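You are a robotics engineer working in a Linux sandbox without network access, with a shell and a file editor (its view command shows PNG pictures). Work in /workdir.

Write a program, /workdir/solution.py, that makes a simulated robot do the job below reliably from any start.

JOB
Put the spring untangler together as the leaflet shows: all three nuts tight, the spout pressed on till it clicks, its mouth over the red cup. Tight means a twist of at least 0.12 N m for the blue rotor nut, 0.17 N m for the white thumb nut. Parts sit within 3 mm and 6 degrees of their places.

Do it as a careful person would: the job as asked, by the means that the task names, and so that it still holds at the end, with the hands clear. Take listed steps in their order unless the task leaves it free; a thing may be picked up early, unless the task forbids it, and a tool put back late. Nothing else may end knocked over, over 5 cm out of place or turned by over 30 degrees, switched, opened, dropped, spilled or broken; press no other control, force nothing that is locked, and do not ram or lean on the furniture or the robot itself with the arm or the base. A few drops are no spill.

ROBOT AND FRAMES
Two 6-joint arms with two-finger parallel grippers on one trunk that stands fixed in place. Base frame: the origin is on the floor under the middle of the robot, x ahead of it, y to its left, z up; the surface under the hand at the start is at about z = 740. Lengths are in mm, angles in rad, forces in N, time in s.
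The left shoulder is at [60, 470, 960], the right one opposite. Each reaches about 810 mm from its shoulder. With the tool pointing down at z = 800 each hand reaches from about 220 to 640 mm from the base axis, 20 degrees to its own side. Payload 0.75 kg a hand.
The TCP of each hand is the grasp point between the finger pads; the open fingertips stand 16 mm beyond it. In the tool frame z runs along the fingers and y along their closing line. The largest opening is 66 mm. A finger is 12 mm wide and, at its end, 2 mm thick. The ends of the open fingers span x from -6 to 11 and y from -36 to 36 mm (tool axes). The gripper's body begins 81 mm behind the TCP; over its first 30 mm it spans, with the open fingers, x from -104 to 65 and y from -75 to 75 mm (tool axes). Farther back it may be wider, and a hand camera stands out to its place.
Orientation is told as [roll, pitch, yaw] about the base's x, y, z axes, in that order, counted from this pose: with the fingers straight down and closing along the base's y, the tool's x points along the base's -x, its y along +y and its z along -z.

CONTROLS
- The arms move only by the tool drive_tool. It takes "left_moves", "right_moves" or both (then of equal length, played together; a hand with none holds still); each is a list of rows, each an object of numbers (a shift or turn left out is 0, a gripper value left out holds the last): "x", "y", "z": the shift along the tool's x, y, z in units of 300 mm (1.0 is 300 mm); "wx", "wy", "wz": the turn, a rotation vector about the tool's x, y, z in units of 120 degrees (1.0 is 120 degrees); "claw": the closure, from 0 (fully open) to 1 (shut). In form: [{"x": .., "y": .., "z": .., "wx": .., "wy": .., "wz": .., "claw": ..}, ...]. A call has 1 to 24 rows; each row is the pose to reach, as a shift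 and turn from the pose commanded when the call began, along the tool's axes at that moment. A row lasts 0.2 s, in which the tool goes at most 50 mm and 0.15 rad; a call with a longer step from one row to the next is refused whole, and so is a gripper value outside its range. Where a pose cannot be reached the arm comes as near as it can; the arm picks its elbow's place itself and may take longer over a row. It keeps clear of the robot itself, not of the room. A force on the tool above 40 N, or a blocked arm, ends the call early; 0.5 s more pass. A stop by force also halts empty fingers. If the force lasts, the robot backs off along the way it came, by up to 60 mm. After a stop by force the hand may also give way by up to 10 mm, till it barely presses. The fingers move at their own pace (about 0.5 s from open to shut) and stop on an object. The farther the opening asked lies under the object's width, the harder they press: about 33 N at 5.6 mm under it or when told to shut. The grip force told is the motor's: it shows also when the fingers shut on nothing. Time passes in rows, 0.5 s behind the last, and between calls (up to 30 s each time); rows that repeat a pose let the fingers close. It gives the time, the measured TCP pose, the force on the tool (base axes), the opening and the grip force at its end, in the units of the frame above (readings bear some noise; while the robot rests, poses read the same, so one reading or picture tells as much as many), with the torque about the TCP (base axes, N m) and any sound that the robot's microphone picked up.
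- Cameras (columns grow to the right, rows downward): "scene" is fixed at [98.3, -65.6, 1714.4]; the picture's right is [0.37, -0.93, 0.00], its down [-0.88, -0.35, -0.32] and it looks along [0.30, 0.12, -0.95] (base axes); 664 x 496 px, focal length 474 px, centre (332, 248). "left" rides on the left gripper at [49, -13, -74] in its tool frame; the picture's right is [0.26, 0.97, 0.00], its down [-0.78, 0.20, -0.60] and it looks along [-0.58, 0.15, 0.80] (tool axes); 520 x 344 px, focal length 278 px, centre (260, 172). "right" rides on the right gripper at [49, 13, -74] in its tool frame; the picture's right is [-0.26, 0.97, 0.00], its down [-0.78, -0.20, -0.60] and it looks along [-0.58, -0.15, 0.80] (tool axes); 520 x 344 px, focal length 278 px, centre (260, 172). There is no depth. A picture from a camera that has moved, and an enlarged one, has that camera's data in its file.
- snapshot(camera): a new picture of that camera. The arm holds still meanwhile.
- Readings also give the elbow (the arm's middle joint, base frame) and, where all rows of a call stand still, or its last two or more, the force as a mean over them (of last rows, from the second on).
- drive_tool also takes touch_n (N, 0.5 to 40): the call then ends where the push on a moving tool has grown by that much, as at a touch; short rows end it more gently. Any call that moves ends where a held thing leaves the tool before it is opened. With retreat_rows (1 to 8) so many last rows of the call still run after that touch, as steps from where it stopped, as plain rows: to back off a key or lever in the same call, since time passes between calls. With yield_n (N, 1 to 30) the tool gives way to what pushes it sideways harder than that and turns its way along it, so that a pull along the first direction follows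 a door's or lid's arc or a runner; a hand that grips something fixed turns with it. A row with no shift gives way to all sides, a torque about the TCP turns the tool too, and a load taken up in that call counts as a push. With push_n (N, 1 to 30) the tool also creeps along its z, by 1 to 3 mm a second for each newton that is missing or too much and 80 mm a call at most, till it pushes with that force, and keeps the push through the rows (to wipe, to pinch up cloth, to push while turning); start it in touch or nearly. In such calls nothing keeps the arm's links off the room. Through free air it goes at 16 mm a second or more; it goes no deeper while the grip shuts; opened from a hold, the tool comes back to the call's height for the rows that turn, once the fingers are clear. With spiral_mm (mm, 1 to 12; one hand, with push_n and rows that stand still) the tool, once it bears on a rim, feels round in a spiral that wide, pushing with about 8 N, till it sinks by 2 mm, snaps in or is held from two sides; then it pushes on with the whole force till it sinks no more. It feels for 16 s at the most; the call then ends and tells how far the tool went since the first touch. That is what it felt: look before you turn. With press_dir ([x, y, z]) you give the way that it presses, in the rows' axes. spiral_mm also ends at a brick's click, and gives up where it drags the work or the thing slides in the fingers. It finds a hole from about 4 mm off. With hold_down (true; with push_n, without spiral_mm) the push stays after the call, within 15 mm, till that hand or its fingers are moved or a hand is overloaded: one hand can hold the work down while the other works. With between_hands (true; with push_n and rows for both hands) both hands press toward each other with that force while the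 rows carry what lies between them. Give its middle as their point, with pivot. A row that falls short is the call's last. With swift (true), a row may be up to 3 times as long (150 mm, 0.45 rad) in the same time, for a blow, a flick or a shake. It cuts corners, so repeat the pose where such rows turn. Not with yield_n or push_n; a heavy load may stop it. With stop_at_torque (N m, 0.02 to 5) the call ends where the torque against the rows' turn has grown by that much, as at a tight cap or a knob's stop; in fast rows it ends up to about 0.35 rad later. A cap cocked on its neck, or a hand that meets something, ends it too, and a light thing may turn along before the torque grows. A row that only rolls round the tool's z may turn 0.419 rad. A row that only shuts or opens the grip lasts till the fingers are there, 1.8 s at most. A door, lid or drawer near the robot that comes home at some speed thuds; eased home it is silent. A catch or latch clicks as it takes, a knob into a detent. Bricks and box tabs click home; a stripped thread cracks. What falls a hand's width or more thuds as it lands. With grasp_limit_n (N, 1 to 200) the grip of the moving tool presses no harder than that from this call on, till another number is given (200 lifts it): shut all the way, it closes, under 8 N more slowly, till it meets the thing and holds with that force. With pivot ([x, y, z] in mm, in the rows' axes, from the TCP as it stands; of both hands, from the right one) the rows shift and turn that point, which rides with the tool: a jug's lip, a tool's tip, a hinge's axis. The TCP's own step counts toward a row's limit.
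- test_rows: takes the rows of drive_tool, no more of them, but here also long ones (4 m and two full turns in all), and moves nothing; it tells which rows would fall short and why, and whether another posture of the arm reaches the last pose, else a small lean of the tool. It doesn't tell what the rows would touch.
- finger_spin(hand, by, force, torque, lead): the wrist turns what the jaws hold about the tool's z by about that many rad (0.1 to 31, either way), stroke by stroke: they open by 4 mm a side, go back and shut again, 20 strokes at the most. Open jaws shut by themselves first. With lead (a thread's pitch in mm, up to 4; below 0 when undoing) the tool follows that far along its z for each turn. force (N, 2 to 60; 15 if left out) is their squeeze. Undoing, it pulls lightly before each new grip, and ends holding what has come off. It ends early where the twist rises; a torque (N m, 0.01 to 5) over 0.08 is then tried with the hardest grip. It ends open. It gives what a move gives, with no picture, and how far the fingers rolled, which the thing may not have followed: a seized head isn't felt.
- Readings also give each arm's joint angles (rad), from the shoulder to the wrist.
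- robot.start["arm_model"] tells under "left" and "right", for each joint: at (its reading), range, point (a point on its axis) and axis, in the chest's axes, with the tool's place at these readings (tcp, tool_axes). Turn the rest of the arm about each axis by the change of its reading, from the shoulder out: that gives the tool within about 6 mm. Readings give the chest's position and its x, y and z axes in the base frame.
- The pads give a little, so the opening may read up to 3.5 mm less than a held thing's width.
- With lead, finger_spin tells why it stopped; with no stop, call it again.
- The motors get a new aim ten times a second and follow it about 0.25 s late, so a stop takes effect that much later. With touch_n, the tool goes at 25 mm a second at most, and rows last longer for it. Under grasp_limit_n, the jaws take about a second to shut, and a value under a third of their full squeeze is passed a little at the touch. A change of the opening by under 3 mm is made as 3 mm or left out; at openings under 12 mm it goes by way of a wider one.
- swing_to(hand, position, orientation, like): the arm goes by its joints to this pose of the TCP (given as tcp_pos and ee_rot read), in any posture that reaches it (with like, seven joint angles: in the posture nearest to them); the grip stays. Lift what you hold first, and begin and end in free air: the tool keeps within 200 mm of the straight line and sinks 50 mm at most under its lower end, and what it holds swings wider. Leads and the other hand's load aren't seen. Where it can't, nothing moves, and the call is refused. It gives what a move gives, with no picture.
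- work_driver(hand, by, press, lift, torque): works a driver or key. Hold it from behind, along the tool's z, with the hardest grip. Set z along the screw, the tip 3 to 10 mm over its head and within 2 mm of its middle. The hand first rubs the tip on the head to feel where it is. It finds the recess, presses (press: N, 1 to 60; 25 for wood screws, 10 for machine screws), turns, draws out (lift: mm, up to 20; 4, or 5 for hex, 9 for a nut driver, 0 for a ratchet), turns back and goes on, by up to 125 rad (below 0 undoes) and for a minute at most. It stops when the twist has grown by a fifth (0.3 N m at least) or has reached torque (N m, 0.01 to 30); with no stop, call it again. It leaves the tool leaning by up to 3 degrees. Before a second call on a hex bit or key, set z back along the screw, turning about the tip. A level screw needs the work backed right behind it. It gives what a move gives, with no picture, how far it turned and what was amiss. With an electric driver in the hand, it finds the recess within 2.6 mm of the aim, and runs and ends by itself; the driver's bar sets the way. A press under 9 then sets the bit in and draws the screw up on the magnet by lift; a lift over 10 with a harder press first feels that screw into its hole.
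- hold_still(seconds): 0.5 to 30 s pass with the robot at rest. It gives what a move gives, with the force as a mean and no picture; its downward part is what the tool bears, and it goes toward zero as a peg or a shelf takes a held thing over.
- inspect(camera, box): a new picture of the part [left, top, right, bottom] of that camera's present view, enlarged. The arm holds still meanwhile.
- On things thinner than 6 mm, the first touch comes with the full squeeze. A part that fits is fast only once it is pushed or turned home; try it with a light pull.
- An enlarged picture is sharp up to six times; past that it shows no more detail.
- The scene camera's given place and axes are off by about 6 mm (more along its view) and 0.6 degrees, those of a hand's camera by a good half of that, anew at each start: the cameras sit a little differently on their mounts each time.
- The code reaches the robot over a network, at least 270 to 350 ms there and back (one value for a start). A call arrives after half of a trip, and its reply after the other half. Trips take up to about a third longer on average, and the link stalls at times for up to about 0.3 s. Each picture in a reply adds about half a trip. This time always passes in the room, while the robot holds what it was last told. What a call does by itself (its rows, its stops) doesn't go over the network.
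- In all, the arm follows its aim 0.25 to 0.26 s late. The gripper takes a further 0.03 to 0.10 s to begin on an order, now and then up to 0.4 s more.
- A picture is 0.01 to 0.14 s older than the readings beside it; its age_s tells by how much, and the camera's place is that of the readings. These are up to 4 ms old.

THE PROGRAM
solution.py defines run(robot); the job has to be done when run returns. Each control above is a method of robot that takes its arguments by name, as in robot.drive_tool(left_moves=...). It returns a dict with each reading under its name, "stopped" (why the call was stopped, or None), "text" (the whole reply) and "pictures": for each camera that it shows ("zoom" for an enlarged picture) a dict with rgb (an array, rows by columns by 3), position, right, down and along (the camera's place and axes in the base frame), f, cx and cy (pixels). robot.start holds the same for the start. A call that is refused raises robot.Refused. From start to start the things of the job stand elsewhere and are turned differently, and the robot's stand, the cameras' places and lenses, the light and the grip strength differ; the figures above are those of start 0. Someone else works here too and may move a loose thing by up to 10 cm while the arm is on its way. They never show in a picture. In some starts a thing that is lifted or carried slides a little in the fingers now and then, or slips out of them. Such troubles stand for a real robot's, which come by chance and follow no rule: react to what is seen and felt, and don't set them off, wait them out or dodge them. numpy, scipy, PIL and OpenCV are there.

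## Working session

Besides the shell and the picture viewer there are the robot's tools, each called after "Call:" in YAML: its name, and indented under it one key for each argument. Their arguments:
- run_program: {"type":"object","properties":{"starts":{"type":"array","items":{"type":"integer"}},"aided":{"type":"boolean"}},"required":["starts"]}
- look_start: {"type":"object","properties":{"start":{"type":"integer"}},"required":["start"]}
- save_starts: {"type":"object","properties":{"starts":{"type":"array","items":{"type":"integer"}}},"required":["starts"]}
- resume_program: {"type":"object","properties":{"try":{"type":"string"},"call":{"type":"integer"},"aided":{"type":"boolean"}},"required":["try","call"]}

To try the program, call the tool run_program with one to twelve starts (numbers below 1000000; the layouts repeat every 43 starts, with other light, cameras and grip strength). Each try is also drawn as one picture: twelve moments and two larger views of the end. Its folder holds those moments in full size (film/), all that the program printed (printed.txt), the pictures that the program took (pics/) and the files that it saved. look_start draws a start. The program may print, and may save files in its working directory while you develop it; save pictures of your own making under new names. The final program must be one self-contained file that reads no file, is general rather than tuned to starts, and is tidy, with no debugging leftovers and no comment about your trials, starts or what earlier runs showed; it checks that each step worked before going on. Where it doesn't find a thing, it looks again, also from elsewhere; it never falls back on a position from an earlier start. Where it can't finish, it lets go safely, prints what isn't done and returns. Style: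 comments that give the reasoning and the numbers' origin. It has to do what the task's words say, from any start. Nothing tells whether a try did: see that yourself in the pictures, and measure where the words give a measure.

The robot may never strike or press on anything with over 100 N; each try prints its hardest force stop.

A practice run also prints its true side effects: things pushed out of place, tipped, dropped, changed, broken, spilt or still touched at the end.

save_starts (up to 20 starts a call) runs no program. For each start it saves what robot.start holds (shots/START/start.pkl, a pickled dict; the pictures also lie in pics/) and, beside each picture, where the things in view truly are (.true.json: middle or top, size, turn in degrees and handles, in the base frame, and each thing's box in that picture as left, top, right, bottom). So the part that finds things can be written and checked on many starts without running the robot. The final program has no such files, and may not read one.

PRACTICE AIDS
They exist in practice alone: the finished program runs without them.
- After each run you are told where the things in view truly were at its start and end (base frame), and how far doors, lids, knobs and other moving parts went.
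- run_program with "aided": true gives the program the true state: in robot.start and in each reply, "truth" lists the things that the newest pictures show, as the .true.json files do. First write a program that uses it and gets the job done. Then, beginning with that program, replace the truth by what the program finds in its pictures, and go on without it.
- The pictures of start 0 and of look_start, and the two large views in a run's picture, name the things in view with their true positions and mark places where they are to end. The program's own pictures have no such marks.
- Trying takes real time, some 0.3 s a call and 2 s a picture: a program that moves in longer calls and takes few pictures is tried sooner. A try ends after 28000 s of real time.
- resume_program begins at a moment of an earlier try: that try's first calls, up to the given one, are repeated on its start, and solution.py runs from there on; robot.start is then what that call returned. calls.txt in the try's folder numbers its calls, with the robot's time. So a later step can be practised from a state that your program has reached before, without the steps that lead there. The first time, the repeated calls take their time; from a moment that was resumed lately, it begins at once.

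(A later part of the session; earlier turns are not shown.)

```bash
cd /workdir && cat src/40_arm.py src/50_room.py
```

```text
# ---------------------------------------------------------------------------------------- arms

# What is off about an arm: six joint zeros, the shoulder's pose and the camera's pose on the hand.
ERROR_SIZE = np.r_[np.array([0.7, 0.7, 0.7, 2, 2, 2]) * DEG, [2] * 3, [0.2 * DEG] * 3,
                   [4] * 3, [0.3 * DEG] * 3]
# How far a joint stays behind its aim after a short step, and how widely it lands round that.
STICKING = np.array([0.0025, 0.016, 0.005, 0.002, 0.003, 0.003])
SCATTER = np.array([0.0016, 0.0035, 0.004, 0.0016, 0.0035, 0.0025])
STIFFNESS = np.array([43, 265, 227, 10, 37, 10.4])    # of the joints, in N m to the radian
JOINT_SETS = np.array(list(product((False, True), repeat=6))[1:])


def sag(q):
    """The shoulder and the elbow hang below their aim in proportion to the hand's lever."""
    fore = FOREARM * np.sin(q[1] + q[2]) + 90 * np.sin(q[1] + q[2] + q[4] * np.cos(q[3]))
    return np.array([0, 0.011 * (fore + UPPER_ARM * np.sin(q[1] + CRANK)), 0.008 * fore, 0, 0, 0]) / 300


class Arm:
    """One arm. Poses are true ones, by the calibration; `q` and `aim` are in the motors' terms."""

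    def __init__(self, rig, hand):
        self.rig, self.hand = rig, hand
        self.errors = np.zeros(18)
        self.biases = [np.zeros(6)]                   # of the pose reading against the pictures'
        self.claw, self.holding = 0.0, None           # holding: (part, its pose in the tool frame)
        self.note(rig.robot.start)
        self.aim = self.q - sag(self.q)

    def note(self, reply):
        if self.hand + "_tcp_pos" not in reply:
            return
        at, rot, angles, self.opening = (
            reply[f"{self.hand}_{key}"] for key in ("tcp_pos", "ee_rot", "joint angles", "opening"))
        self.force, self.torque = (np.array(reply[self.hand + k]) for k in ("_contact_force", "_ft_torque"))  #DEV
        self.read = pose(at, Rotation.from_euler("xyz", rot).as_matrix() @ DOWN)
        # The pose reading is finer than the joint readings, which only pick the branch.
        angles, bias = np.delete(angles, 2), np.mean(self.biases, axis=0)
        q = backward(self.hand, pose(at + bias[:3], turn(bias[3:]) @ self.read[:3, :3]), angles)
        self.q = angles if q is None or abs(q - angles).max() > 0.02 else q

    def joints_in(self, picture):
        return backward(self.hand, picture.told @ inv(camera_mount(self.hand)), self.q)

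    def stand(self):
        at = pose(SHOULDER[self.hand])
        return at @ nudge(self.errors[6:12]) @ inv(at)

    def mount(self):
        return camera_mount(self.hand) @ nudge(self.errors[12:])

    def tool(self, q=None):
        return self.stand() @ forward(self.hand, (self.q if q is None else q) + self.errors[:6])

    def joints(self, T, like=None):
        """The joint readings at which the tool is truly at T, or None if that is out of range."""
        q = backward(self.hand, inv(self.stand()) @ T, like)
        if q is None:
            return None
        q = q - self.errors[:6]
        return q if (q > JOINT_LOW + 0.04).all() and (q < JOINT_HIGH - 0.04).all() else None

    def play(self, aims, claw=None, **options):
        """Sends joint aims as rows, 24 to a call. Returns the last reply."""
        self.claw = self.claw if claw is None else float(claw)
        for first in range(0, len(aims), 24):
            chunk, origin = aims[first:first + 24], forward(self.hand, self.aim)
            rows = [gap(origin, forward(self.hand, q)) / ([300] * 3 + [120 * DEG] * 3) for q in chunk]
            rows = [dict(zip(("x", "y", "z", "wx", "wy", "wz"), row.tolist())) for row in rows]
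            if claw is not None:
                rows = [dict(row, claw=self.claw) for row in rows]
            reply = self.rig.call("drive_tool", **{self.hand + "_moves": rows}, **options)
            self.aim = chunk[-1]
            if reply["stopped"]:
                self.forget_aim()
                break
        return reply

    def forget_aim(self):
        """After the robot has chosen an aim itself, all that is known is that it lies near."""
        self.aim = self.q - sag(self.q)

    def relax(self):
        """Takes the aim back to where the arm is, so that it stops pushing."""
        self.ease_to(self.q - sag(self.q), 0.03)

    def correct_aim(self, path):
        """After a move through free air. A joint that has just moved lands within its scatter of
        where it was sent, and none rests farther from its aim than its friction allows. What goes
        beyond that shows that the aim isn't where it is believed to be."""
        miss = (self.q - path[-1]) * (abs(path[-1] - path[-5:][0]) > 0.01)
        rest, room = self.q - sag(self.q), STICKING + 2.5 * SCATTER
        self.aim = np.clip(self.aim + miss - 0.6 * miss.clip(-0.008, 0.008), rest - room, rest + room)

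    def follow(self, path, speed=35.0, **options):
        """Runs through joint postures at about `speed` mm a row, easing in and out."""
        path = np.array([self.q, *path])
        poses = [forward(self.hand, q) for q in path]
        steps = np.array([gap(a, b) for a, b in zip(poses, poses[1:])])
        rows = np.maximum(np.linalg.norm(steps[:, :3], axis=1) / speed,
                          np.linalg.norm(steps[:, 3:], axis=1) / min(0.11, speed / 250))
        rows = np.r_[0, np.cumsum(rows + 1e-6)]
        ease = np.minimum(np.arange(1, int(rows[-1]) + 4), 3.0)
        ease = np.cumsum(np.minimum(ease, ease[::-1]))
        path = np.array([np.interp(ease / ease[-1] * rows[-1], rows, joint) for joint in path.T]).T
        # Each joint's aim leads it by its friction, in the direction in which it is going.
        aims, lead = [self.aim], self.aim - self.q + sag(self.q)
        for before, q in zip([self.q, *path], path):
            going = np.minimum(abs(q - before) / 0.002, 1)
            lead = lead + going * (0.8 * STICKING * np.sign(q - before) - lead)
            aim = q - sag(q) + lead
            step = gap(forward(self.hand, aims[-1]), forward(self.hand, aim))
            count = int(max(norm(step[:3]) / 47, norm(step[3:]) / 0.14)) + 1       # a row's limits
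            aims += list(np.linspace(aims[-1], aim, count + 1)[1:])
        return self.play(aims[1:], **options)

    def straight(self, A, B, like):
        """Joint postures that take the tool along a straight line; None if one is out of range."""
        x, path = gap(A, B), []
        for t in np.linspace(0, 1, int(max(norm(x[:3]) / 15, norm(x[3:]) / 0.1)) + 2)[1:]:
            like = self.joints(A @ nudge(t * x), like)
            if like is None:
                return None
            path.append(like)
        return path

    def slide(self, T, speed=15.0, **options):
        path = self.straight(self.tool(), T, self.q)
        if path is None:
            raise Trouble(f"the {self.hand} arm can't reach along that line")
        return self.follow(path, speed, **options)

    def home_in(self, T, point=(0, 0, 0), across=0.6, height=1.5, degrees=0.8, tries=25):
        """Trims until `point` of the tool is within these tolerances of where T has it.

        Every joint that moves lands at random within its SCATTER, so each try moves only the
        set of joints that promises the least error, and the others stay stuck where they are.
        """
        scale = 1 / np.array([across, across, height] + [degrees * DEG] * 3)
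        lead = np.outer((-1, 1), STICKING)
        for _ in range(tries):
            now = self.tool()
            miss = scale * np.r_[apply(T, point) - apply(now, point),
                                 turn_of(T[:3, :3] @ now[:3, :3].T)]
            if max(norm(miss[:2]), abs(miss[2]), norm(miss[3:])) < 1:
                return True
            J = jacobian(self.hand, self.q + self.errors[:6])
            J[:3] += np.cross(J[3:].T, now[:3, :3] @ point).T
            J *= scale[:, None]
            plans = []
            for moved in JOINT_SETS:
                step = np.zeros(6)
                step[moved] = np.linalg.lstsq(J[:, moved], miss, rcond=None)[0]
                plans.append((norm(miss - J @ step) ** 2 + 0.6 * norm(J * SCATTER * moved) ** 2,
                              step))
            step = min(plans, key=lambda plan: plan[0])[1]
            before, way, joints = self.q, (step > 0).astype(int), np.arange(6)
            aim = np.where(step != 0, before + step - sag(before) + lead[way, joints], self.aim)
            count = int(abs(step).max() / 0.02) + 1
            if self.play(list(np.linspace(self.aim, aim, count + 1)[1:]))["stopped"]:
                return False
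            short = np.where(step != 0, before + step - self.q, 0)
            lead[way, joints] += 0.6 * short
            lead = np.clip(lead, -STICKING - 5 * SCATTER, STICKING + 5 * SCATTER)
        return False

    def dip(self, depth):
        """Lowers the tool by the shoulder alone, which keeps it best on its line, until it has
        sunk by `depth` or bears on something with about 3 N. Tells whether it got down."""
        lever, goal = -jacobian(self.hand, self.q)[2, 1], self.tool()[2, 3] - depth
        aim, stalls = self.aim.copy(), 0
        aim[1] = max(aim[1], (self.q - sag(self.q) + 0.6 * STICKING)[1])
        while self.tool()[2, 3] > goal and stalls < 3:
            before, aim = self.tool()[2, 3], aim + [0, 2.5 / lever, 0, 0, 0, 0]
            if self.play([(self.aim + aim) / 2, aim])["stopped"]:
                return False
            stalls = stalls + 1 if before - self.tool()[2, 3] < 0.9 else 0
        return stalls < 3

    def pushing(self, force, going=None):
        """The aim at which the tool pushes with this force while the joints are `going` that way,
        or while something holds it where it is."""
        torque = force @ jacobian(self.hand, self.q)[:3] / 1000
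        going = torque if going is None else going / 0.02
        return self.q - sag(self.q) + torque / STIFFNESS + STICKING * np.clip(going, -1, 1)

    def ease_to(self, aim, step=0.012, **options):
        count = int(abs(aim - self.aim).max() / step) + 1
        return self.play(list(np.linspace(self.aim, aim, count + 1)[1:]), **options)

    def open_to(self, opening, **options):
        return self.play([self.aim] * 2, claw=np.clip(1 - opening / WIDEST, 0, 1), **options)

    def roll_to(self, angle, opening=None, step=0.4, **options):
        """Turns the last joint alone, by `step` a row, after the fingers have had their time."""
        aims = list(np.linspace(self.aim, np.r_[self.aim[:5], angle],
                                int(abs(angle - self.aim[5]) / step) + 2)[1:])
        if opening is None:
            return self.play(aims, **options)
        return self.play([self.aim] * 3 + aims, claw=1 - opening / WIDEST, **options)


class Rig:
    """The robot with its cameras, and their calibration."""

    def __init__(self, robot):
        self.robot = robot
        self.arms = {hand: Arm(self, hand) for hand in HANDS}
        self.scene_error, self.clicked = np.zeros(6), False
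        pictures = robot.start["pictures"]
        self.usual_greens = {camera: green_in(data["rgb"]) for camera, data in pictures.items()}
        self.greens = dict(self.usual_greens)
        self.lenses = {camera: self.develop(camera, data) for camera, data in pictures.items()}

    def call(self, name, **arguments):
        try:
            reply = getattr(self.robot, name)(**arguments)
        except self.robot.Refused as refusal:
            raise Trouble(f"{name} was refused: {refusal}") from None
        for arm in self.arms.values():
            arm.note(reply)
        heard = reply["text"].partition("heard:")[2].partition("\n")[0]
        self.clicked |= "click" in heard or "snap" in heard
        return reply

    def develop(self, camera, data):
        # Each picture has its own exposure, so the table in it is the better measure of its light.
        green, share = table_colour(data["rgb"], self.usual_greens[camera])
        if share > 0.1:
            self.greens[camera] = green
        green = self.greens[camera]
        picture = Picture(data, green, camera)
        if camera in self.arms:
            arm = self.arms[camera]
            picture.q, picture.opening = arm.joints_in(picture), round(arm.opening, 1)
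            told = picture.told @ inv(camera_mount(camera))
            arm.biases.append(np.r_[told[:3, 3] - arm.read[:3, 3],
                                    turn_of(told[:3, :3] @ arm.read[:3, :3].T)])
        self.place(picture)
        return picture

    def place(self, picture):
        """Gives a picture its camera's calibrated pose."""
        if picture.camera in self.arms:
            arm = self.arms[picture.camera]
            picture.pose = arm.tool(picture.q) @ arm.mount()
            picture.blinds = [(fingers_shape(picture.opening), inv(arm.mount()))]
        else:
            picture.pose = picture.told @ nudge(self.scene_error)

    def snapshot(self, camera):
        return self.develop(camera, self.call("snapshot", camera=camera)["pictures"][camera])

    def camera_pose(self, camera):
        arm = self.arms.get(camera)
        return arm.tool() @ arm.mount() if arm else self.lenses[camera].told @ nudge(self.scene_error)

    def close_up(self, camera, points, margin):
        """An enlarged picture of these points and `margin` mm round them; None if out of view."""
        lens = self.lenses[camera]
        seen = apply(inv(self.camera_pose(camera)), np.reshape(points, (-1, 3)))
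        uv = lens.pixels(seen[seen[:, 2] > 20])
        if not lens.inside(uv).any():
            return None
        room = margin * lens.f / np.median(seen[:, 2].clip(20))
        low, high = np.maximum(uv.min(0) - room, 0), np.minimum(uv.max(0) + room, lens.size)
        half = lens.size / 2 * np.clip(((high - low) / lens.size).max(), 1 / 6, 1)
        if half[0] > 0.45 * lens.size[0]:
            return self.snapshot(camera)
        middle = np.clip((low + high) / 2, half, lens.size - half)
        box = [int(v) for v in (*(middle - half), *(middle + half))]
        return self.develop(camera, self.call("inspect", camera=camera, box=box)["pictures"]["zoom"])

    def calibrate(self, base_views, finger_views, base):
        """Fits the errors of both arms and of the scene camera, and the base's pose, to views of
        the base and of the fingers. A view is (picture, pose in its camera's frame, information).
        """
        size = np.r_[ERROR_SIZE, ERROR_SIZE, [5, 5, 8], [0.6 * DEG] * 3,
                     [30, 30, 0.5], np.array([0.15, 0.15, 10]) * DEG]
        # No view counts as better than the arm's own model is: 0.2 mm and 0.08 degrees.
        roots = [np.linalg.cholesky(np.linalg.inv(np.linalg.inv(information + 1e-6 * np.eye(6))
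                                                  + spread(0.2, 0.08))).T
                 for *_, information in base_views + finger_views]

        def misses(x):
            errors = x * size
            self.arms["left"].errors, self.arms["right"].errors = errors[:18], errors[18:36]
            self.scene_error, B = errors[36:42], base @ nudge(errors[42:])
            for picture, *_ in base_views:
                self.place(picture)
            gaps = [gap(picture.pose @ seen, B) for picture, seen, _ in base_views]
            gaps += [gap(self.arms[picture.camera].mount() @ seen, np.eye(4))
                     for picture, seen, _ in finger_views]
            gaps = np.array([root @ g for root, g in zip(roots, gaps)])
            return gaps, np.linalg.norm(gaps, axis=1, keepdims=True)

        x, trust = np.zeros(48), 1.0
        for _ in range(3):                            # a view that disagrees loses its say
            x = least_squares(lambda x: np.r_[(misses(x)[0] * trust).ravel(), x], x, method="lm",
                              ftol=1e-3).x
            trust = 1 / np.hypot(1, misses(x)[1] / 5)
        return base @ nudge((x * size)[42:]), misses(x)[1].ravel()


# ------------------------------------------------------------------------------- keeping clear

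@lru_cache(maxsize=None)
def gripper(opening):
    """Points on the gripper in the tool frame, each with the radius that it stands for."""
    fingers, hand = fingers_shape(opening), hand_shape().skin(13)
    near, far = fingers.skin(3), fingers.skin(7)
    fingers = np.vstack([near[near[:, 2] > -6], far[far[:, 2] <= -6]])
    return np.vstack([np.c_[fingers, np.where(fingers[:, 2] > -6, 0, 1.5)],
                      np.c_[hand, np.full(len(hand), 6.0)]])


class Room:
    """Obstacles as a cloud of points."""

    def __init__(self, *clouds):
        self.points = np.vstack([np.empty((0, 3)), *clouds])
        self.tree = cKDTree(np.vstack([(0, 0, -1000), self.points]), balanced_tree=False)

    def clearance(self, T, cloud, most=20.0):
        d = self.tree.query(apply(T, cloud[:, :3]), distance_upper_bound=most + 6)[0]
        return min(float((d - cloud[:, 3]).min()), most)


def smeared(points, mm):
    """Where a thing's points may come to lie if it ends up this far from where it is meant to."""
    return np.vstack([points[k % 2::2] + rz(k * PI / 3) @ (mm, 0, 0) for k in range(6)])


def above_table(T, cloud):
    return float((cloud[:, :3] @ T[2, :3] - cloud[:, 3]).min()) + T[2, 3] - TABLE


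class Clutter:
    """Whatever has no model, as a height map. A spot is free once any camera has seen the green
    table through it, and a thing reaches up only as far as such free spots let it."""
    CELL, LEVELS = 5.0, np.arange(2.0, 270, 8)

    def __init__(self):
        self.xy = np.stack(np.mgrid[150:760:self.CELL, -600:520:self.CELL], -1)
        self.levels = np.full(self.xy.shape[:2], len(self.LEVELS))
        self.paper = np.zeros(self.levels.shape, bool)
        # A rod may lie just clear of the table, so two low heights have to be seen free as well.
        self.rods = {z: np.ones(self.levels.shape, bool) for z in (7, 12)}

    def carve(self, picture):
        def shows(mask, xy, z):
            seen = apply(inv(picture.pose), np.c_[xy, np.full(len(xy), TABLE + z)])
            uv = picture.pixels(seen)
            ok = (seen[:, 2] > 20) & picture.inside(uv, 0)
            ok[ok] = mask[tuple(uv[ok].round().astype(int).T[::-1])]
            return ok
        green = ndimage.binary_erosion(picture.colour("green") > 0.6)
        for k, z in enumerate(self.LEVELS):
            cells = self.levels > k
            self.levels[cells] = np.where(shows(green, self.xy[cells], z), k, self.levels[cells])
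        for z, cells in self.rods.items():
            cells[cells] = ~shows(green, self.xy[cells], z)
        pale = shows(picture.colour("white") > 0.5, self.xy.reshape(-1, 2), 0)
        self.paper |= pale.reshape(self.paper.shape)

    def explain(self, points, margin=9.0):
        """Takes out the cells under a thing that has a model."""
        hull = ConvexHull(points[:, :2]).equations
        for cells in (self.levels, *self.rods.values()):
            cells[(self.xy @ hull[:, :2].T + hull[:, 2] < margin).all(-1)] = 0

    def depth(self, free):
        return ndimage.distance_transform_edt(~free) * self.CELL

    def inland(self):
        """How far each spot lies within the table's edge. The table's side is green too, which
        puts the edge up to 10 mm too far out."""
        top = ndimage.binary_opening(self.levels == 0, np.ones((5, 5)))
        hull = ConvexHull(self.xy[top]).equations
        return -(self.xy @ hull[:, :2].T + hull[:, 2]).max(-1) - 7

    def cells(self, points):
        """Indices into the map."""
        ij = ((points[..., :2] - self.xy[0, 0]) / self.CELL).round().astype(int)
        return tuple(np.moveaxis(ij.clip(0, np.array(self.levels.shape) - 1), -1, 0))

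    def space(self, points):
        """A map of how far each spot is from these points and from the table's edge."""
        taken = np.zeros((2, *self.levels.shape), bool)
        taken[0][self.cells(points)] = taken[1][self.cells(points[points[:, 2] > TABLE + 60])] = True
        # The gripper needs more room beside tall things. Cells that were never seen to be free
        # are mostly shadows of things that have a model, so those count for less.
        return np.min([self.depth(taken[0]), self.depth(taken[1]) - 12,
                       self.depth(self.levels > 0) + 10, self.inland()], axis=0)

    def points(self):
        free, on_table = self.levels == 0, self.inland() > 5
        # The leaflets are the wide pale things; they are tents, 265 high with sides of slope 3.
        leaflet = ndimage.binary_opening(self.paper & ~free & (free.sum(0) > 10), np.ones((22, 22)))
        leaflet = ndimage.binary_dilation(leaflet, iterations=3)
        depth = self.depth(free)
        limit = np.where(leaflet, 10 + 3 * depth, np.minimum(30 + 6 * depth, 130) * on_table)
        height = np.minimum(np.r_[0, self.LEVELS + 4][self.levels], limit)
        height *= ndimage.binary_opening(~free, np.ones((2, 2)))      # single cells are grain
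        for z, cells in self.rods.items():
            height = np.maximum(height, (z + 4) * cells * on_table)
        # Thin things such as springs show smaller than they are.
        wide = ndimage.binary_dilation(ndimage.binary_opening(~free, np.ones((12, 12))), iterations=3)
        height = np.maximum(height, ndimage.maximum_filter((height + 4) * (height > 0) * ~wide, 3))
        lowest = ndimage.minimum_filter(height, 3)
        out = [np.c_[self.xy[height > 0], TABLE + height[height > 0]]]
        for z in self.LEVELS:
            side = (lowest <= z) & (z < height)
            out.append(np.c_[self.xy[side], np.full(side.sum(), TABLE + z)])
        return np.vstack(out)


# The front edge of the robot's own platform, which stands 90 mm above the table.
PLATFORM = np.mgrid[150:196:9, -600:601:9, 790:836:9].reshape(3, -1).T.astype(float)


def strain(arm, T, like=None):
    """How awkward it is for the arm to hold the tool at T (inf if it can't), and the posture."""
    q = arm.joints(T, like)
    if q is None or q[4] < 0.25 or abs(q[3]) > 1.45 or abs(q[5]) > 2.9:
        return np.inf, None
    # Near full stretch the arm's friction is felt many times over along its reach.
    stretch = norm(T[:3, 3] - HAND * T[:3, 2] - SHOULDER[arm.hand])
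    if stretch > 597:
        return np.inf, None
    lean = np.arccos(np.clip(-T[2, 2], -1, 1))
    return ((max(stretch - 500, 0) / 45) ** 2 + (lean / 0.55) ** 2 + q[3] ** 2
            + (q[5] / 3.5) ** 2), q


def backed(T, distance):
    return T @ pose((0, 0, -distance))


def raised(T, height):
    return pose((0, 0, height)) @ T


def route(arm, goal, room, cloud):
    """Joint postures to `goal` by the lowest way that keeps 20 mm clear, or less near its ends;
    and by how much the best way falls short of that."""
    def lifted(q, height):
        T = arm.tool(q)
        if T[2, 3] >= height:
            return []
        axis, path = unit(np.cross(UP, SHOULDER[arm.hand] - T[:3, 3])), []
        for z in np.linspace(T[2, 3], height, int((height - T[2, 3]) / 50) + 2)[1:]:
            for lean in np.arange(0, 0.8, 0.04):      # high up, the wrist doesn't reach as far out
                up = pose((*T[:2, 3], z), turn(lean * axis) @ T[:3, :3])
                if norm(up[:3, 3] - HAND * up[:3, 2] - SHOULDER[arm.hand]) < 598:
                    break
            q = arm.joints(up, q)
            if q is None:
                break
            path.append(q)
        return path

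    def clear(q):
        T = arm.tool(q)
        return min(room.clearance(T, cloud), above_table(T, cloud))
    ends = [(arm.tool(q), clear(q) - 2) for q in (arm.q, goal)]
    best = -np.inf, None
    for height in (0, 840, 890, 940, 990, 1040, 1100, 1160):
        corners = [arm.q, *lifted(arm.q, height), *lifted(goal, height)[::-1], goal]
        path = [q for a, b in zip(corners, corners[1:])
                for q in np.linspace(a, b, int(abs((b - a) * (3, 3, 2, 1, 1, 0.6)).max() / 0.1) + 2)[1:]]
        spare = 0.0
        for q in path:
            wanted = min([19] + [c + 0.2 * norm(arm.tool(q)[:3, 3] - T[:3, 3]) for T, c in ends])
            spare = min(spare, clear(q) - wanted)
            if spare < best[0]:
                break
        if spare > best[0]:
            best = spare, path
        if spare >= 0:
            break
    return best[1], -best[0]
```

```bash
cd /workdir && cat src/60_bench.py
```

```text
# ------------------------------------------------------------------------- moving and looking

PARKED = {hand: pose((250, -400 * MIRROR[hand], 1100), DOWN) for hand in HANDS}
# The table within the arms' reach, in cells that one enlarged picture shows sharply enough.
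CELLS = [np.array([(x + dx, y + dy, TABLE) for dx, dy in product((0, 160), (0, 190))])
         for x, y in product(range(190, 660, 160), range(-370, 380, 190))]
TOWER = skin("base")[skin("base")[:, 2] > 14]         # all of the base but its plate
LOOKOUTS = [np.array([x, y, TABLE]) for y, x in product((30, 240, -200), (530, 320))]


def log(*words):
    print(*words, flush=True)


class Bench:
    """What is known of the table, how the arms move over it, and how things are found on it."""

    def __init__(self, robot):
        self.rig = Rig(robot)
        self.arms = self.rig.arms
        self.base, self.board, self.parts = Part("base"), Part("board"), make_parts()
        self.clutter = Clutter()
        self.clutter.carve(self.rig.lenses["scene"])
        self.course = []                              # poses that the base is about to go through
        self.mirages = []                             # where a close look didn't find a part
        self.doubts = set()                           # to be told at the end
        self.rng, self.calibrated = np.random.default_rng(0), False

    # What stands where.

    def holder(self, part):
        return next((a for a in self.arms.values() if a.holding and a.holding[0] is part), None)

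    def other(self, arm):
        return next(a for a in self.arms.values() if a is not arm)

    def watcher(self, point):
        """The arm that is to look at a point: the nearer one, unless its view is blocked."""
        return min(self.arms.values(),
                   key=lambda arm: (bool(arm.holding), norm(point - SHOULDER[arm.hand])))

    def loose(self):
        return [p for p in self.parts if not p.fitted and p.T is not None and not self.holder(p)]

    def body(self, part):
        """A part's shape; for the base, together with all that has been fitted to it."""
        return alone(part.name) + [(p.shape, raised(p.place, p.height)) for p in self.parts
                                   if p.fitted and part is self.base]

    def things(self, without=()):
        """(part, pose) of all that has a model and isn't in a hand."""
        things = [(p, p.T) for p in (self.base, self.board, *self.loose()) if p.T is not None]
        if self.base not in without:
            things += [(p, self.base.T @ raised(p.place, p.height)) for p in self.parts if p.fitted]
        return [(p, T) for p, T in things if p not in without]

    def room(self, without=(), extra=()):
        return Room(self.clutter.points(), PLATFORM, *extra,
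                    *(apply(T, skin(p.name)) for p, T in self.things(without)))

    def site(self):
        """Where the base is going to stand."""
        return self.course[-1] if self.course else self.base.T

    def later_room(self, part, without=(), extra=()):
        """The room as it will be when this part's turn comes."""
        turns = [k for k, p in enumerate(self.parts) if p.name == part.name]
        built = [apply(self.site() @ p.place, skin(p.name)) for p in self.parts[:turns[-1]]]
        built.append(smeared(apply(self.site(), skin("base")), 8 * bool(self.course)))
        return self.room([part, self.base, *self.parts[:turns[0]], *without], [*built, *extra])

    def load(self, arm):
        """The gripper's points and those of what it holds."""
        cloud = gripper(round(arm.opening))
        if arm.holding:
            part, H = arm.holding
            points = apply(H, skin(part.name)[::5])
            cloud = np.vstack([cloud, np.c_[points, np.ones(len(points))]])
        return cloud

    def outline(self, arm):
        return apply(arm.tool(), self.load(arm)[:, :3])

    # Moving.

    def checked(self, arm, reply):
        if arm.holding:
            self.feel_held(arm, "left the tool" in (reply["stopped"] or ""))
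        if reply["stopped"]:
            raise Trouble(f"the {arm.hand} arm was stopped: {reply['stopped']}")

    def feel_held(self, arm, gone=False):
        """The fingers close up when a thing leaves them."""
        part = arm.holding[0]
        if gone or arm.opening < max(0.3, 0.5 * part.hold.width - 2):
            arm.holding, part.T = None, None
            part.astray = norm((arm.tool() - self.base.T)[:2, 3]) < 150
            arm.open_to(part.hold.opening, grasp_limit_n=200)
            raise Trouble(f"the {part.name} has slipped out of the fingers")

    def travel(self, arm, T):
        other, parking = self.other(arm), T is PARKED[arm.hand]
        if not parking and not other.holding:
            self.park(other)
        goal = arm.joints(T)
        if goal is None:
            raise Trouble(f"the {arm.hand} arm can't reach there")
        room = self.room(extra=[self.outline(other)])
        path, short = route(arm, goal, room, self.load(arm))
        if short > 9 and not parking:
            raise Trouble(f"the {arm.hand} arm has no clear way")
        self.checked(arm, arm.follow(path, speed=26.0 if arm.holding or short > 9 else 36.0))
        arm.correct_aim(path)

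    def park(self, arm):
        if norm(gap(arm.tool(), PARKED[arm.hand])[:3]) > 60:
            self.travel(arm, PARKED[arm.hand])

    def slide(self, arm, T, speed=12.0):
        self.checked(arm, arm.slide(T, speed))

    def lower(self, arm, T):
        """Goes down to T in short stages, or until the hand stops following.

        The joints are soft, so an aim a few mm beyond a contact presses with a few newtons.
        """
        stalls = 0
        for _ in range(14):
            left = (arm.tool() - T)[2, 3]
            if left < 0.5 or stalls == 2:
                break
            self.slide(arm, raised(T, left - min(7.0, left + 2) - 2 * stalls), speed=3.0)
            stalls = stalls + 1 if left - (arm.tool() - T)[2, 3] < 0.8 else 0

    def viewpoints(self, arm, target, count):
        """Postures high over the table from which the target shows just beyond the fingers."""
        mount, room, found = camera_mount(arm.hand), self.room(), []
        ray = mount[:3, :3] @ unit((0, -0.22, 1))
        for _ in range(20000):
            eye = self.rng.uniform((240, -330, 1030), (560, 330, 1160))
            R, sight = rz(self.rng.uniform(-PI, PI)) @ DOWN, unit(target - eye)
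            R = turn(unit(np.cross(R @ ray, sight)) * np.arccos(R @ ray @ sight)) @ R
            T = pose(eye - R @ mount[:3, 3], R)
            cost, q = strain(arm, T)
            if cost < 6 and T[2, 3] > 970 and room.clearance(T, self.load(arm), 45) > 40:
                found.append(q)
                if len(found) == count:
                    return np.array(found)
        raise Trouble(f"the {arm.hand} arm has nowhere to look from")

    def look_from_above(self, arm, target):
        """Each time from a new place: the nearest to the target of a few."""
        tools = [arm.tool(q) for q in self.viewpoints(arm, target, 4)]
        self.travel(arm, min(tools, key=lambda T: norm(T[:3, 3] - target)))

    # Looking at a thing that is believed to be somewhere.

    def close_view(self, camera, part, T, cov, margin, earlier=()):
        """A new close-up, and the part fitted to it and to any earlier ones."""
        picture = self.rig.close_up(camera, apply(T, skin(part.name)[::20]), margin)
        if picture is None:
            return None, Fit(T)
        others = [(p.shape, A) for p, A in self.things([part]) if norm((A - T)[:3, 3]) < 200]
        for arm in self.arms.values():
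            if arm.holding and arm.holding[0] is not part:
                others.append((arm.holding[0].shape, arm.tool() @ arm.holding[1]))
            if arm.holding and arm.hand != camera:
                others.append((fingers_shape(round(arm.opening)), arm.tool()))
        # The rotor's disc fits at any turn, so its blades are tried all round.
        turns = ROUND[:6] if part.name == "rotor" and part in self.loose() else ROUND[:1]
        fits = [(T @ S, fit([picture, *earlier], self.body(part), T @ S, cov, others)) for S in turns]
        T, found = max(fits, key=lambda tried: tried[1].edges + 0.02 * (tried is fits[0]))
        if not earlier:
            found.T = tempered(part.name, found, T, cov, picture.pose[:3, 3])
        return picture, found

    def update(self, arm, part, shift):
        """Brings a loose part's pose up to date; tells whether it showed."""
        for cov, margin in ((resting(part, part.T, shift), 6 + 2 * shift),
                            (resting(part, part.T, 9, height=7, tilt=5), 30)):
            found = self.close_view(arm.hand, part, part.T, cov, margin)[1]
            if convincing(part.name, found):
                part.T = levelled(part.name, found.T)
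                return True
        return False

    def look_at(self, arm, part, shift):
        if part is self.base:
            self.check_base(arm, shift)
        elif not self.update(arm, part, shift):
            self.doubt_place(part)
            raise Trouble(f"the {part.name} isn't where it was")

    def doubt_place(self, part):
        """The part has to be found anew, and near here only a hand's camera will be believed."""
        self.mirages.append((part.name, middle_of(part.name, part.T)))
        part.T = None

    def look_at_base(self, arm, shift):
        """Fits the base to new pictures until it holds still; tells whether it showed."""
        for _ in range(5):
            before, cov = self.base.T, spread([shift, shift, 0.2], [0.1, 0.1, 0.7 * shift])
            found = self.close_view(arm.hand, self.base, before, cov, 3 * shift)[1]
            if found.edges < 0.48 or found.count < 60:
                return False
            # It stands level on the table, and what counts is where its upper end is.
            self.base.T = flat(*apply(found.T, 90 * UP)[:2], yaw_of(found.T), before[2, 3])
            moved = norm(gap(before, self.base.T) * (1, 1, 0, 0, 0, 80))
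            if max(shift, moved) < 2:
                break
            shift = max(min(shift, moved / 2), 0.8)
        return True

    def check_base(self, arm, shift):
        """Brings the base's pose up to date; if it doesn't show from here, the hand goes up."""
        if not self.look_at_base(arm, shift):
            self.find_base(arm)

    def find_base(self, arm):
        """From above all of the base shows, so that a wrong match is told from the right one."""
        if arm.holding:                               # that would block the view
            self.park(arm)
            arm = self.other(arm)
        for k in range(5):
            if k == 2 and self.search([self.base]):
                break
            self.look_from_above(arm, apply(self.base.T, (34, 0, 90)))
            if self.look_at_base(arm, 9.0):
                return
        raise Trouble("the base is nowhere to be seen")

    def measure_held(self, arm, camera=None):
        """Finds how the part really lies in the fingers; tells whether it showed."""
        self.feel_held(arm)
        part, H = arm.holding
        T, pads = arm.tool() @ H, arm.tool() @ pose((PAD_X, 0, 10))
        # It can slide and turn between the pads far more than across them.
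        for shift, degrees in (((1.2, 0.5, 1.2), (2, 3, 2)), ((4, 1, 4), (5, 14, 6))):
            cov = spinless(part, seen_from(pads, T, shift, degrees))
            picture, found = self.close_view(camera or arm.hand, part, T, cov, 8 + 3 * shift[0])
            if found.count >= 20 and found.edges > 0.45:
                arm.holding = part, inv(arm.tool(None if camera else picture.q)) @ found.T
                return True
        return False

    # Searching the table.

    def grounded(self, part, T, eye):
        """One view tells little of distance: T is moved along the line of sight until the thing
        rests on the table, the peg board or the base's plate."""
        if perched(part.name, T):
            return T
        points = apply(T, skin(part.name))
        floor = np.full(len(points), TABLE)
        for slab, top in ((self.board, 12), (self.base, 10)):
            if slab.T is not None and part in self.parts:
                normals, limits, _ = slab.shape.blocks[0]
                below = apply(inv(slab.T), points) * (1, 1, 0) + 5 * UP
                floor[(below @ normals.T < limits - 3).all(1)] = TABLE + top
        ray = eye - middle_of(part.name, T)
        return pose(ray / ray[2] * (floor - points[:, 2]).max()) @ T

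    def identify(self, camera, part, guesses):
        """Tries the best guesses for each resting attitude on close-ups; the winner or None."""
        name, size, tried, best = part.name, size_of(part.name), [], (0.72, None)
        alike = Room(*(apply(T, skin(p.name)) for p, T in self.things([part])
                       if colour_of(p.name) == colour_of(name) and p in self.parts))
        beside = Room(*(apply(p.T, skin(p.name)) for p in self.loose() if p is not part)).points
        # From afar, the same thing would be mistaken for the part again.
        wrong = [at for kind, at in self.mirages if kind == name and camera == "scene"]
        guesses = sorted((guess for guess in guesses
                          if all(norm(middle_of(name, guess[2]) - at) > 9 + 0.4 * size for at in wrong)),
                         key=lambda guess: -guess[0])
        for merit, rest, T in guesses:
            middle, near = middle_of(name, T), [at for k, at in tried if k == rest]
            if (merit < (0.55 if rest else 0.4) * guesses[0][0] or len(near) == (2 if rest else 4)
                    or any(norm(middle - at) < size for at in near)
                    or alike.tree.query(middle)[0] < 8.5):
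                continue
            tried.append((rest, middle))
            T = self.grounded(part, T, self.rig.camera_pose(camera)[:3, 3])
            cov = resting(part, T, 2 + 0.06 * size, *((8, 14) if name == "spout" else (3, 1)))
            picture, found = self.close_view(camera, part, T, cov, 14)
            if name == "spout":                       # its outline changes as it tilts
                picture, found = self.close_view(camera, part, found.T, 0.4 * cov, 14)
            if convincing(name, found):
                # Upside down, a thing shows only some of the same edges, and those fit as well.
                # So does the rim of some larger thing, on one side; and a glimpse fits anything.
                merit = (found.merit + 0.12 * (rest <= 0) - 1.5 * max(0.45 - found.all_round, 0)
                         - 0.6 * spill(picture, name, found.T, beside)
                         - 0.3 * ramp(found.count, 70, 20))
                if merit > best[0]:
                    best = merit, self.grounded(part, levelled(name, found.T), picture.pose[:3, 3])
        return best[1]

    def search_on_top(self, part):
        """Looks for a dropped part on the untangler: about its own place, or lying on top."""
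        place = self.base.T @ part.place
        level = LID_TOP if part.name == "cup" else part.place[2, 3]
        cell = apply(self.base.T, level * UP) + [*product((-35, 35), (-35, 35), [0])]
        arm = self.watcher(place[:3, 3])
        self.look_from_above(arm, place[:3, 3])
        picture = self.rig.close_up(arm.hand, cell, 50)
        guesses = scan(picture, part.name, self.body(part), cell) if picture else []
        guesses.append((max([0.3] + [merit for merit, *_ in guesses]), -1,
                        raised(place, min(part.entry / 2, 6))))
        part.T = self.identify(arm.hand, part, guesses)

    def search(self, parts):
        """Looks for things all over the table, with the scene camera and then with the hands'
        from one place after another. Returns those that it doesn't find."""
        # What may lie on top of others, or carry them, comes first.
        missing = sorted(parts, key=lambda part: part.name not in ("base", "board", "spout"))
        for target in [None, *LOOKOUTS]:
            if not missing:
                break
            if target is None:
                camera, cells = "scene", CELLS
                for arm in self.arms.values():
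                    self.park(arm)
            else:
                arm = self.watcher(target)
                camera, cells = arm.hand, [c for c in CELLS if norm(c.mean(0) - target) < 240]
                self.look_from_above(arm, target)
                arm.open_to(WIDEST)
            guesses = {part.name: [] for part in missing}
            # The base's round tower would pass for the faint drum.
            tower = () if self.base in missing else apply(self.base.T, TOWER)
            for cell in cells:
                picture = self.rig.close_up(camera, np.vstack([cell, cell + 50 * UP]), 30)
                if picture is not None:
                    self.clutter.carve(picture)
                    for name, part in {part.name: part for part in missing}.items():
                        guesses[name] += scan(picture, name, self.body(part), cell, tower)
            for part in missing[:]:
                T = self.identify(camera, part, guesses[part.name])
                # From afar, a cup or a nut looks much the same either way up.
                if T is not None and (camera != "scene" or T[2, 2] > -0.9):
                    part.T = T
                    self.clutter.explain(apply(T, skin(part.name)))
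                    missing.remove(part)
        return missing

    # Calibration.

    def base_view(self, picture, shift, degrees):
        """The base as a camera that may be this far off shows it, first wide, then enlarged."""
        B = self.base.T
        cov = seen_from(picture.pose, B, shift, degrees) + spread((10, 10, 3), (0.5, 0.5, 2))
        found = fit([picture], alone("base"), B, cov)
        picture.cache.clear()
        if found.edges > 0.45:
            picture = self.rig.close_up(picture.camera, apply(found.T, skin("base")[::50]), 10)
            found = fit([picture], alone("base"), found.T,
                        np.linalg.inv(0.1 * found.information + np.linalg.inv(cov)))
            picture.cache.clear()
            if found.edges > 0.58:
                return [(picture, inv(picture.pose) @ found.T, found.information)]
        return []

    def finger_view(self, arm, picture):
        tool, blinds, picture.blinds = arm.tool(picture.q), picture.blinds, []
        found = fit([picture], [(fingers_shape(picture.opening), np.eye(4))], tool,
                    seen_from(picture.pose, tool, 4, 0.3) + spread(0.01, 0.01))
        picture.blinds = blinds
        return [(picture, inv(picture.pose) @ found.T, found.information)] * (found.edges > 0.85)

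    def calibrate(self):
        """Each hand camera looks at the base from eight sides, and at its own fingers."""
        if self.search([self.base]):
            raise Trouble("the base is nowhere to be seen")
        scene_views, base_views, finger_views, wide = [], [], [], []
        for arm in self.arms.values():
            postures = self.viewpoints(arm, apply(self.base.T, (34, 0, 70)), 120)
            scaled, chosen, views = postures / postures.std(0), [0], []
            while len(chosen) < 8:                    # as unlike as can be
                apart = np.linalg.norm(scaled[:, None] - scaled[chosen], axis=2).min(1)
                chosen.append(apart.argmax())
            for k, q in enumerate(sorted(postures[chosen], key=lambda q: q[5])):
                # An arm may be in the scene camera's way, so it tries until it has a good view.
                scene_views = scene_views or self.base_view(self.rig.snapshot("scene"), 6, 0.6)
                self.travel(arm, arm.tool(q))
                arm.open_to((WIDEST, 48)[k % 2])
                wide.append(self.rig.snapshot(arm.hand))
                finger_views += self.finger_view(arm, wide[-1])
                views += self.base_view(wide[-1], 8, 2.5)
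            if len(views) < 6:
                raise Trouble(f"the {arm.hand} camera doesn't make out the base")
            base_views += views
        self.base.T, misses = self.rig.calibrate(scene_views + base_views, finger_views, self.base.T)
        log(f"calibrated on {len(scene_views)} + {len(base_views)} + {len(finger_views)} views, "
            f"which miss by {np.median(misses):.1f} to {misses.max():.1f} standard deviations")
        if np.quantile(misses, 0.8) > 6:
            raise Trouble("the views of the base disagree")
        self.clutter, self.calibrated = Clutter(), True
        for picture in wide:
            self.rig.place(picture)
            self.clutter.carve(picture)
            picture.cache.clear()
        self.clutter.carve(self.rig.snapshot("scene"))
        self.clutter.explain(apply(self.base.T, skin("base")))
```

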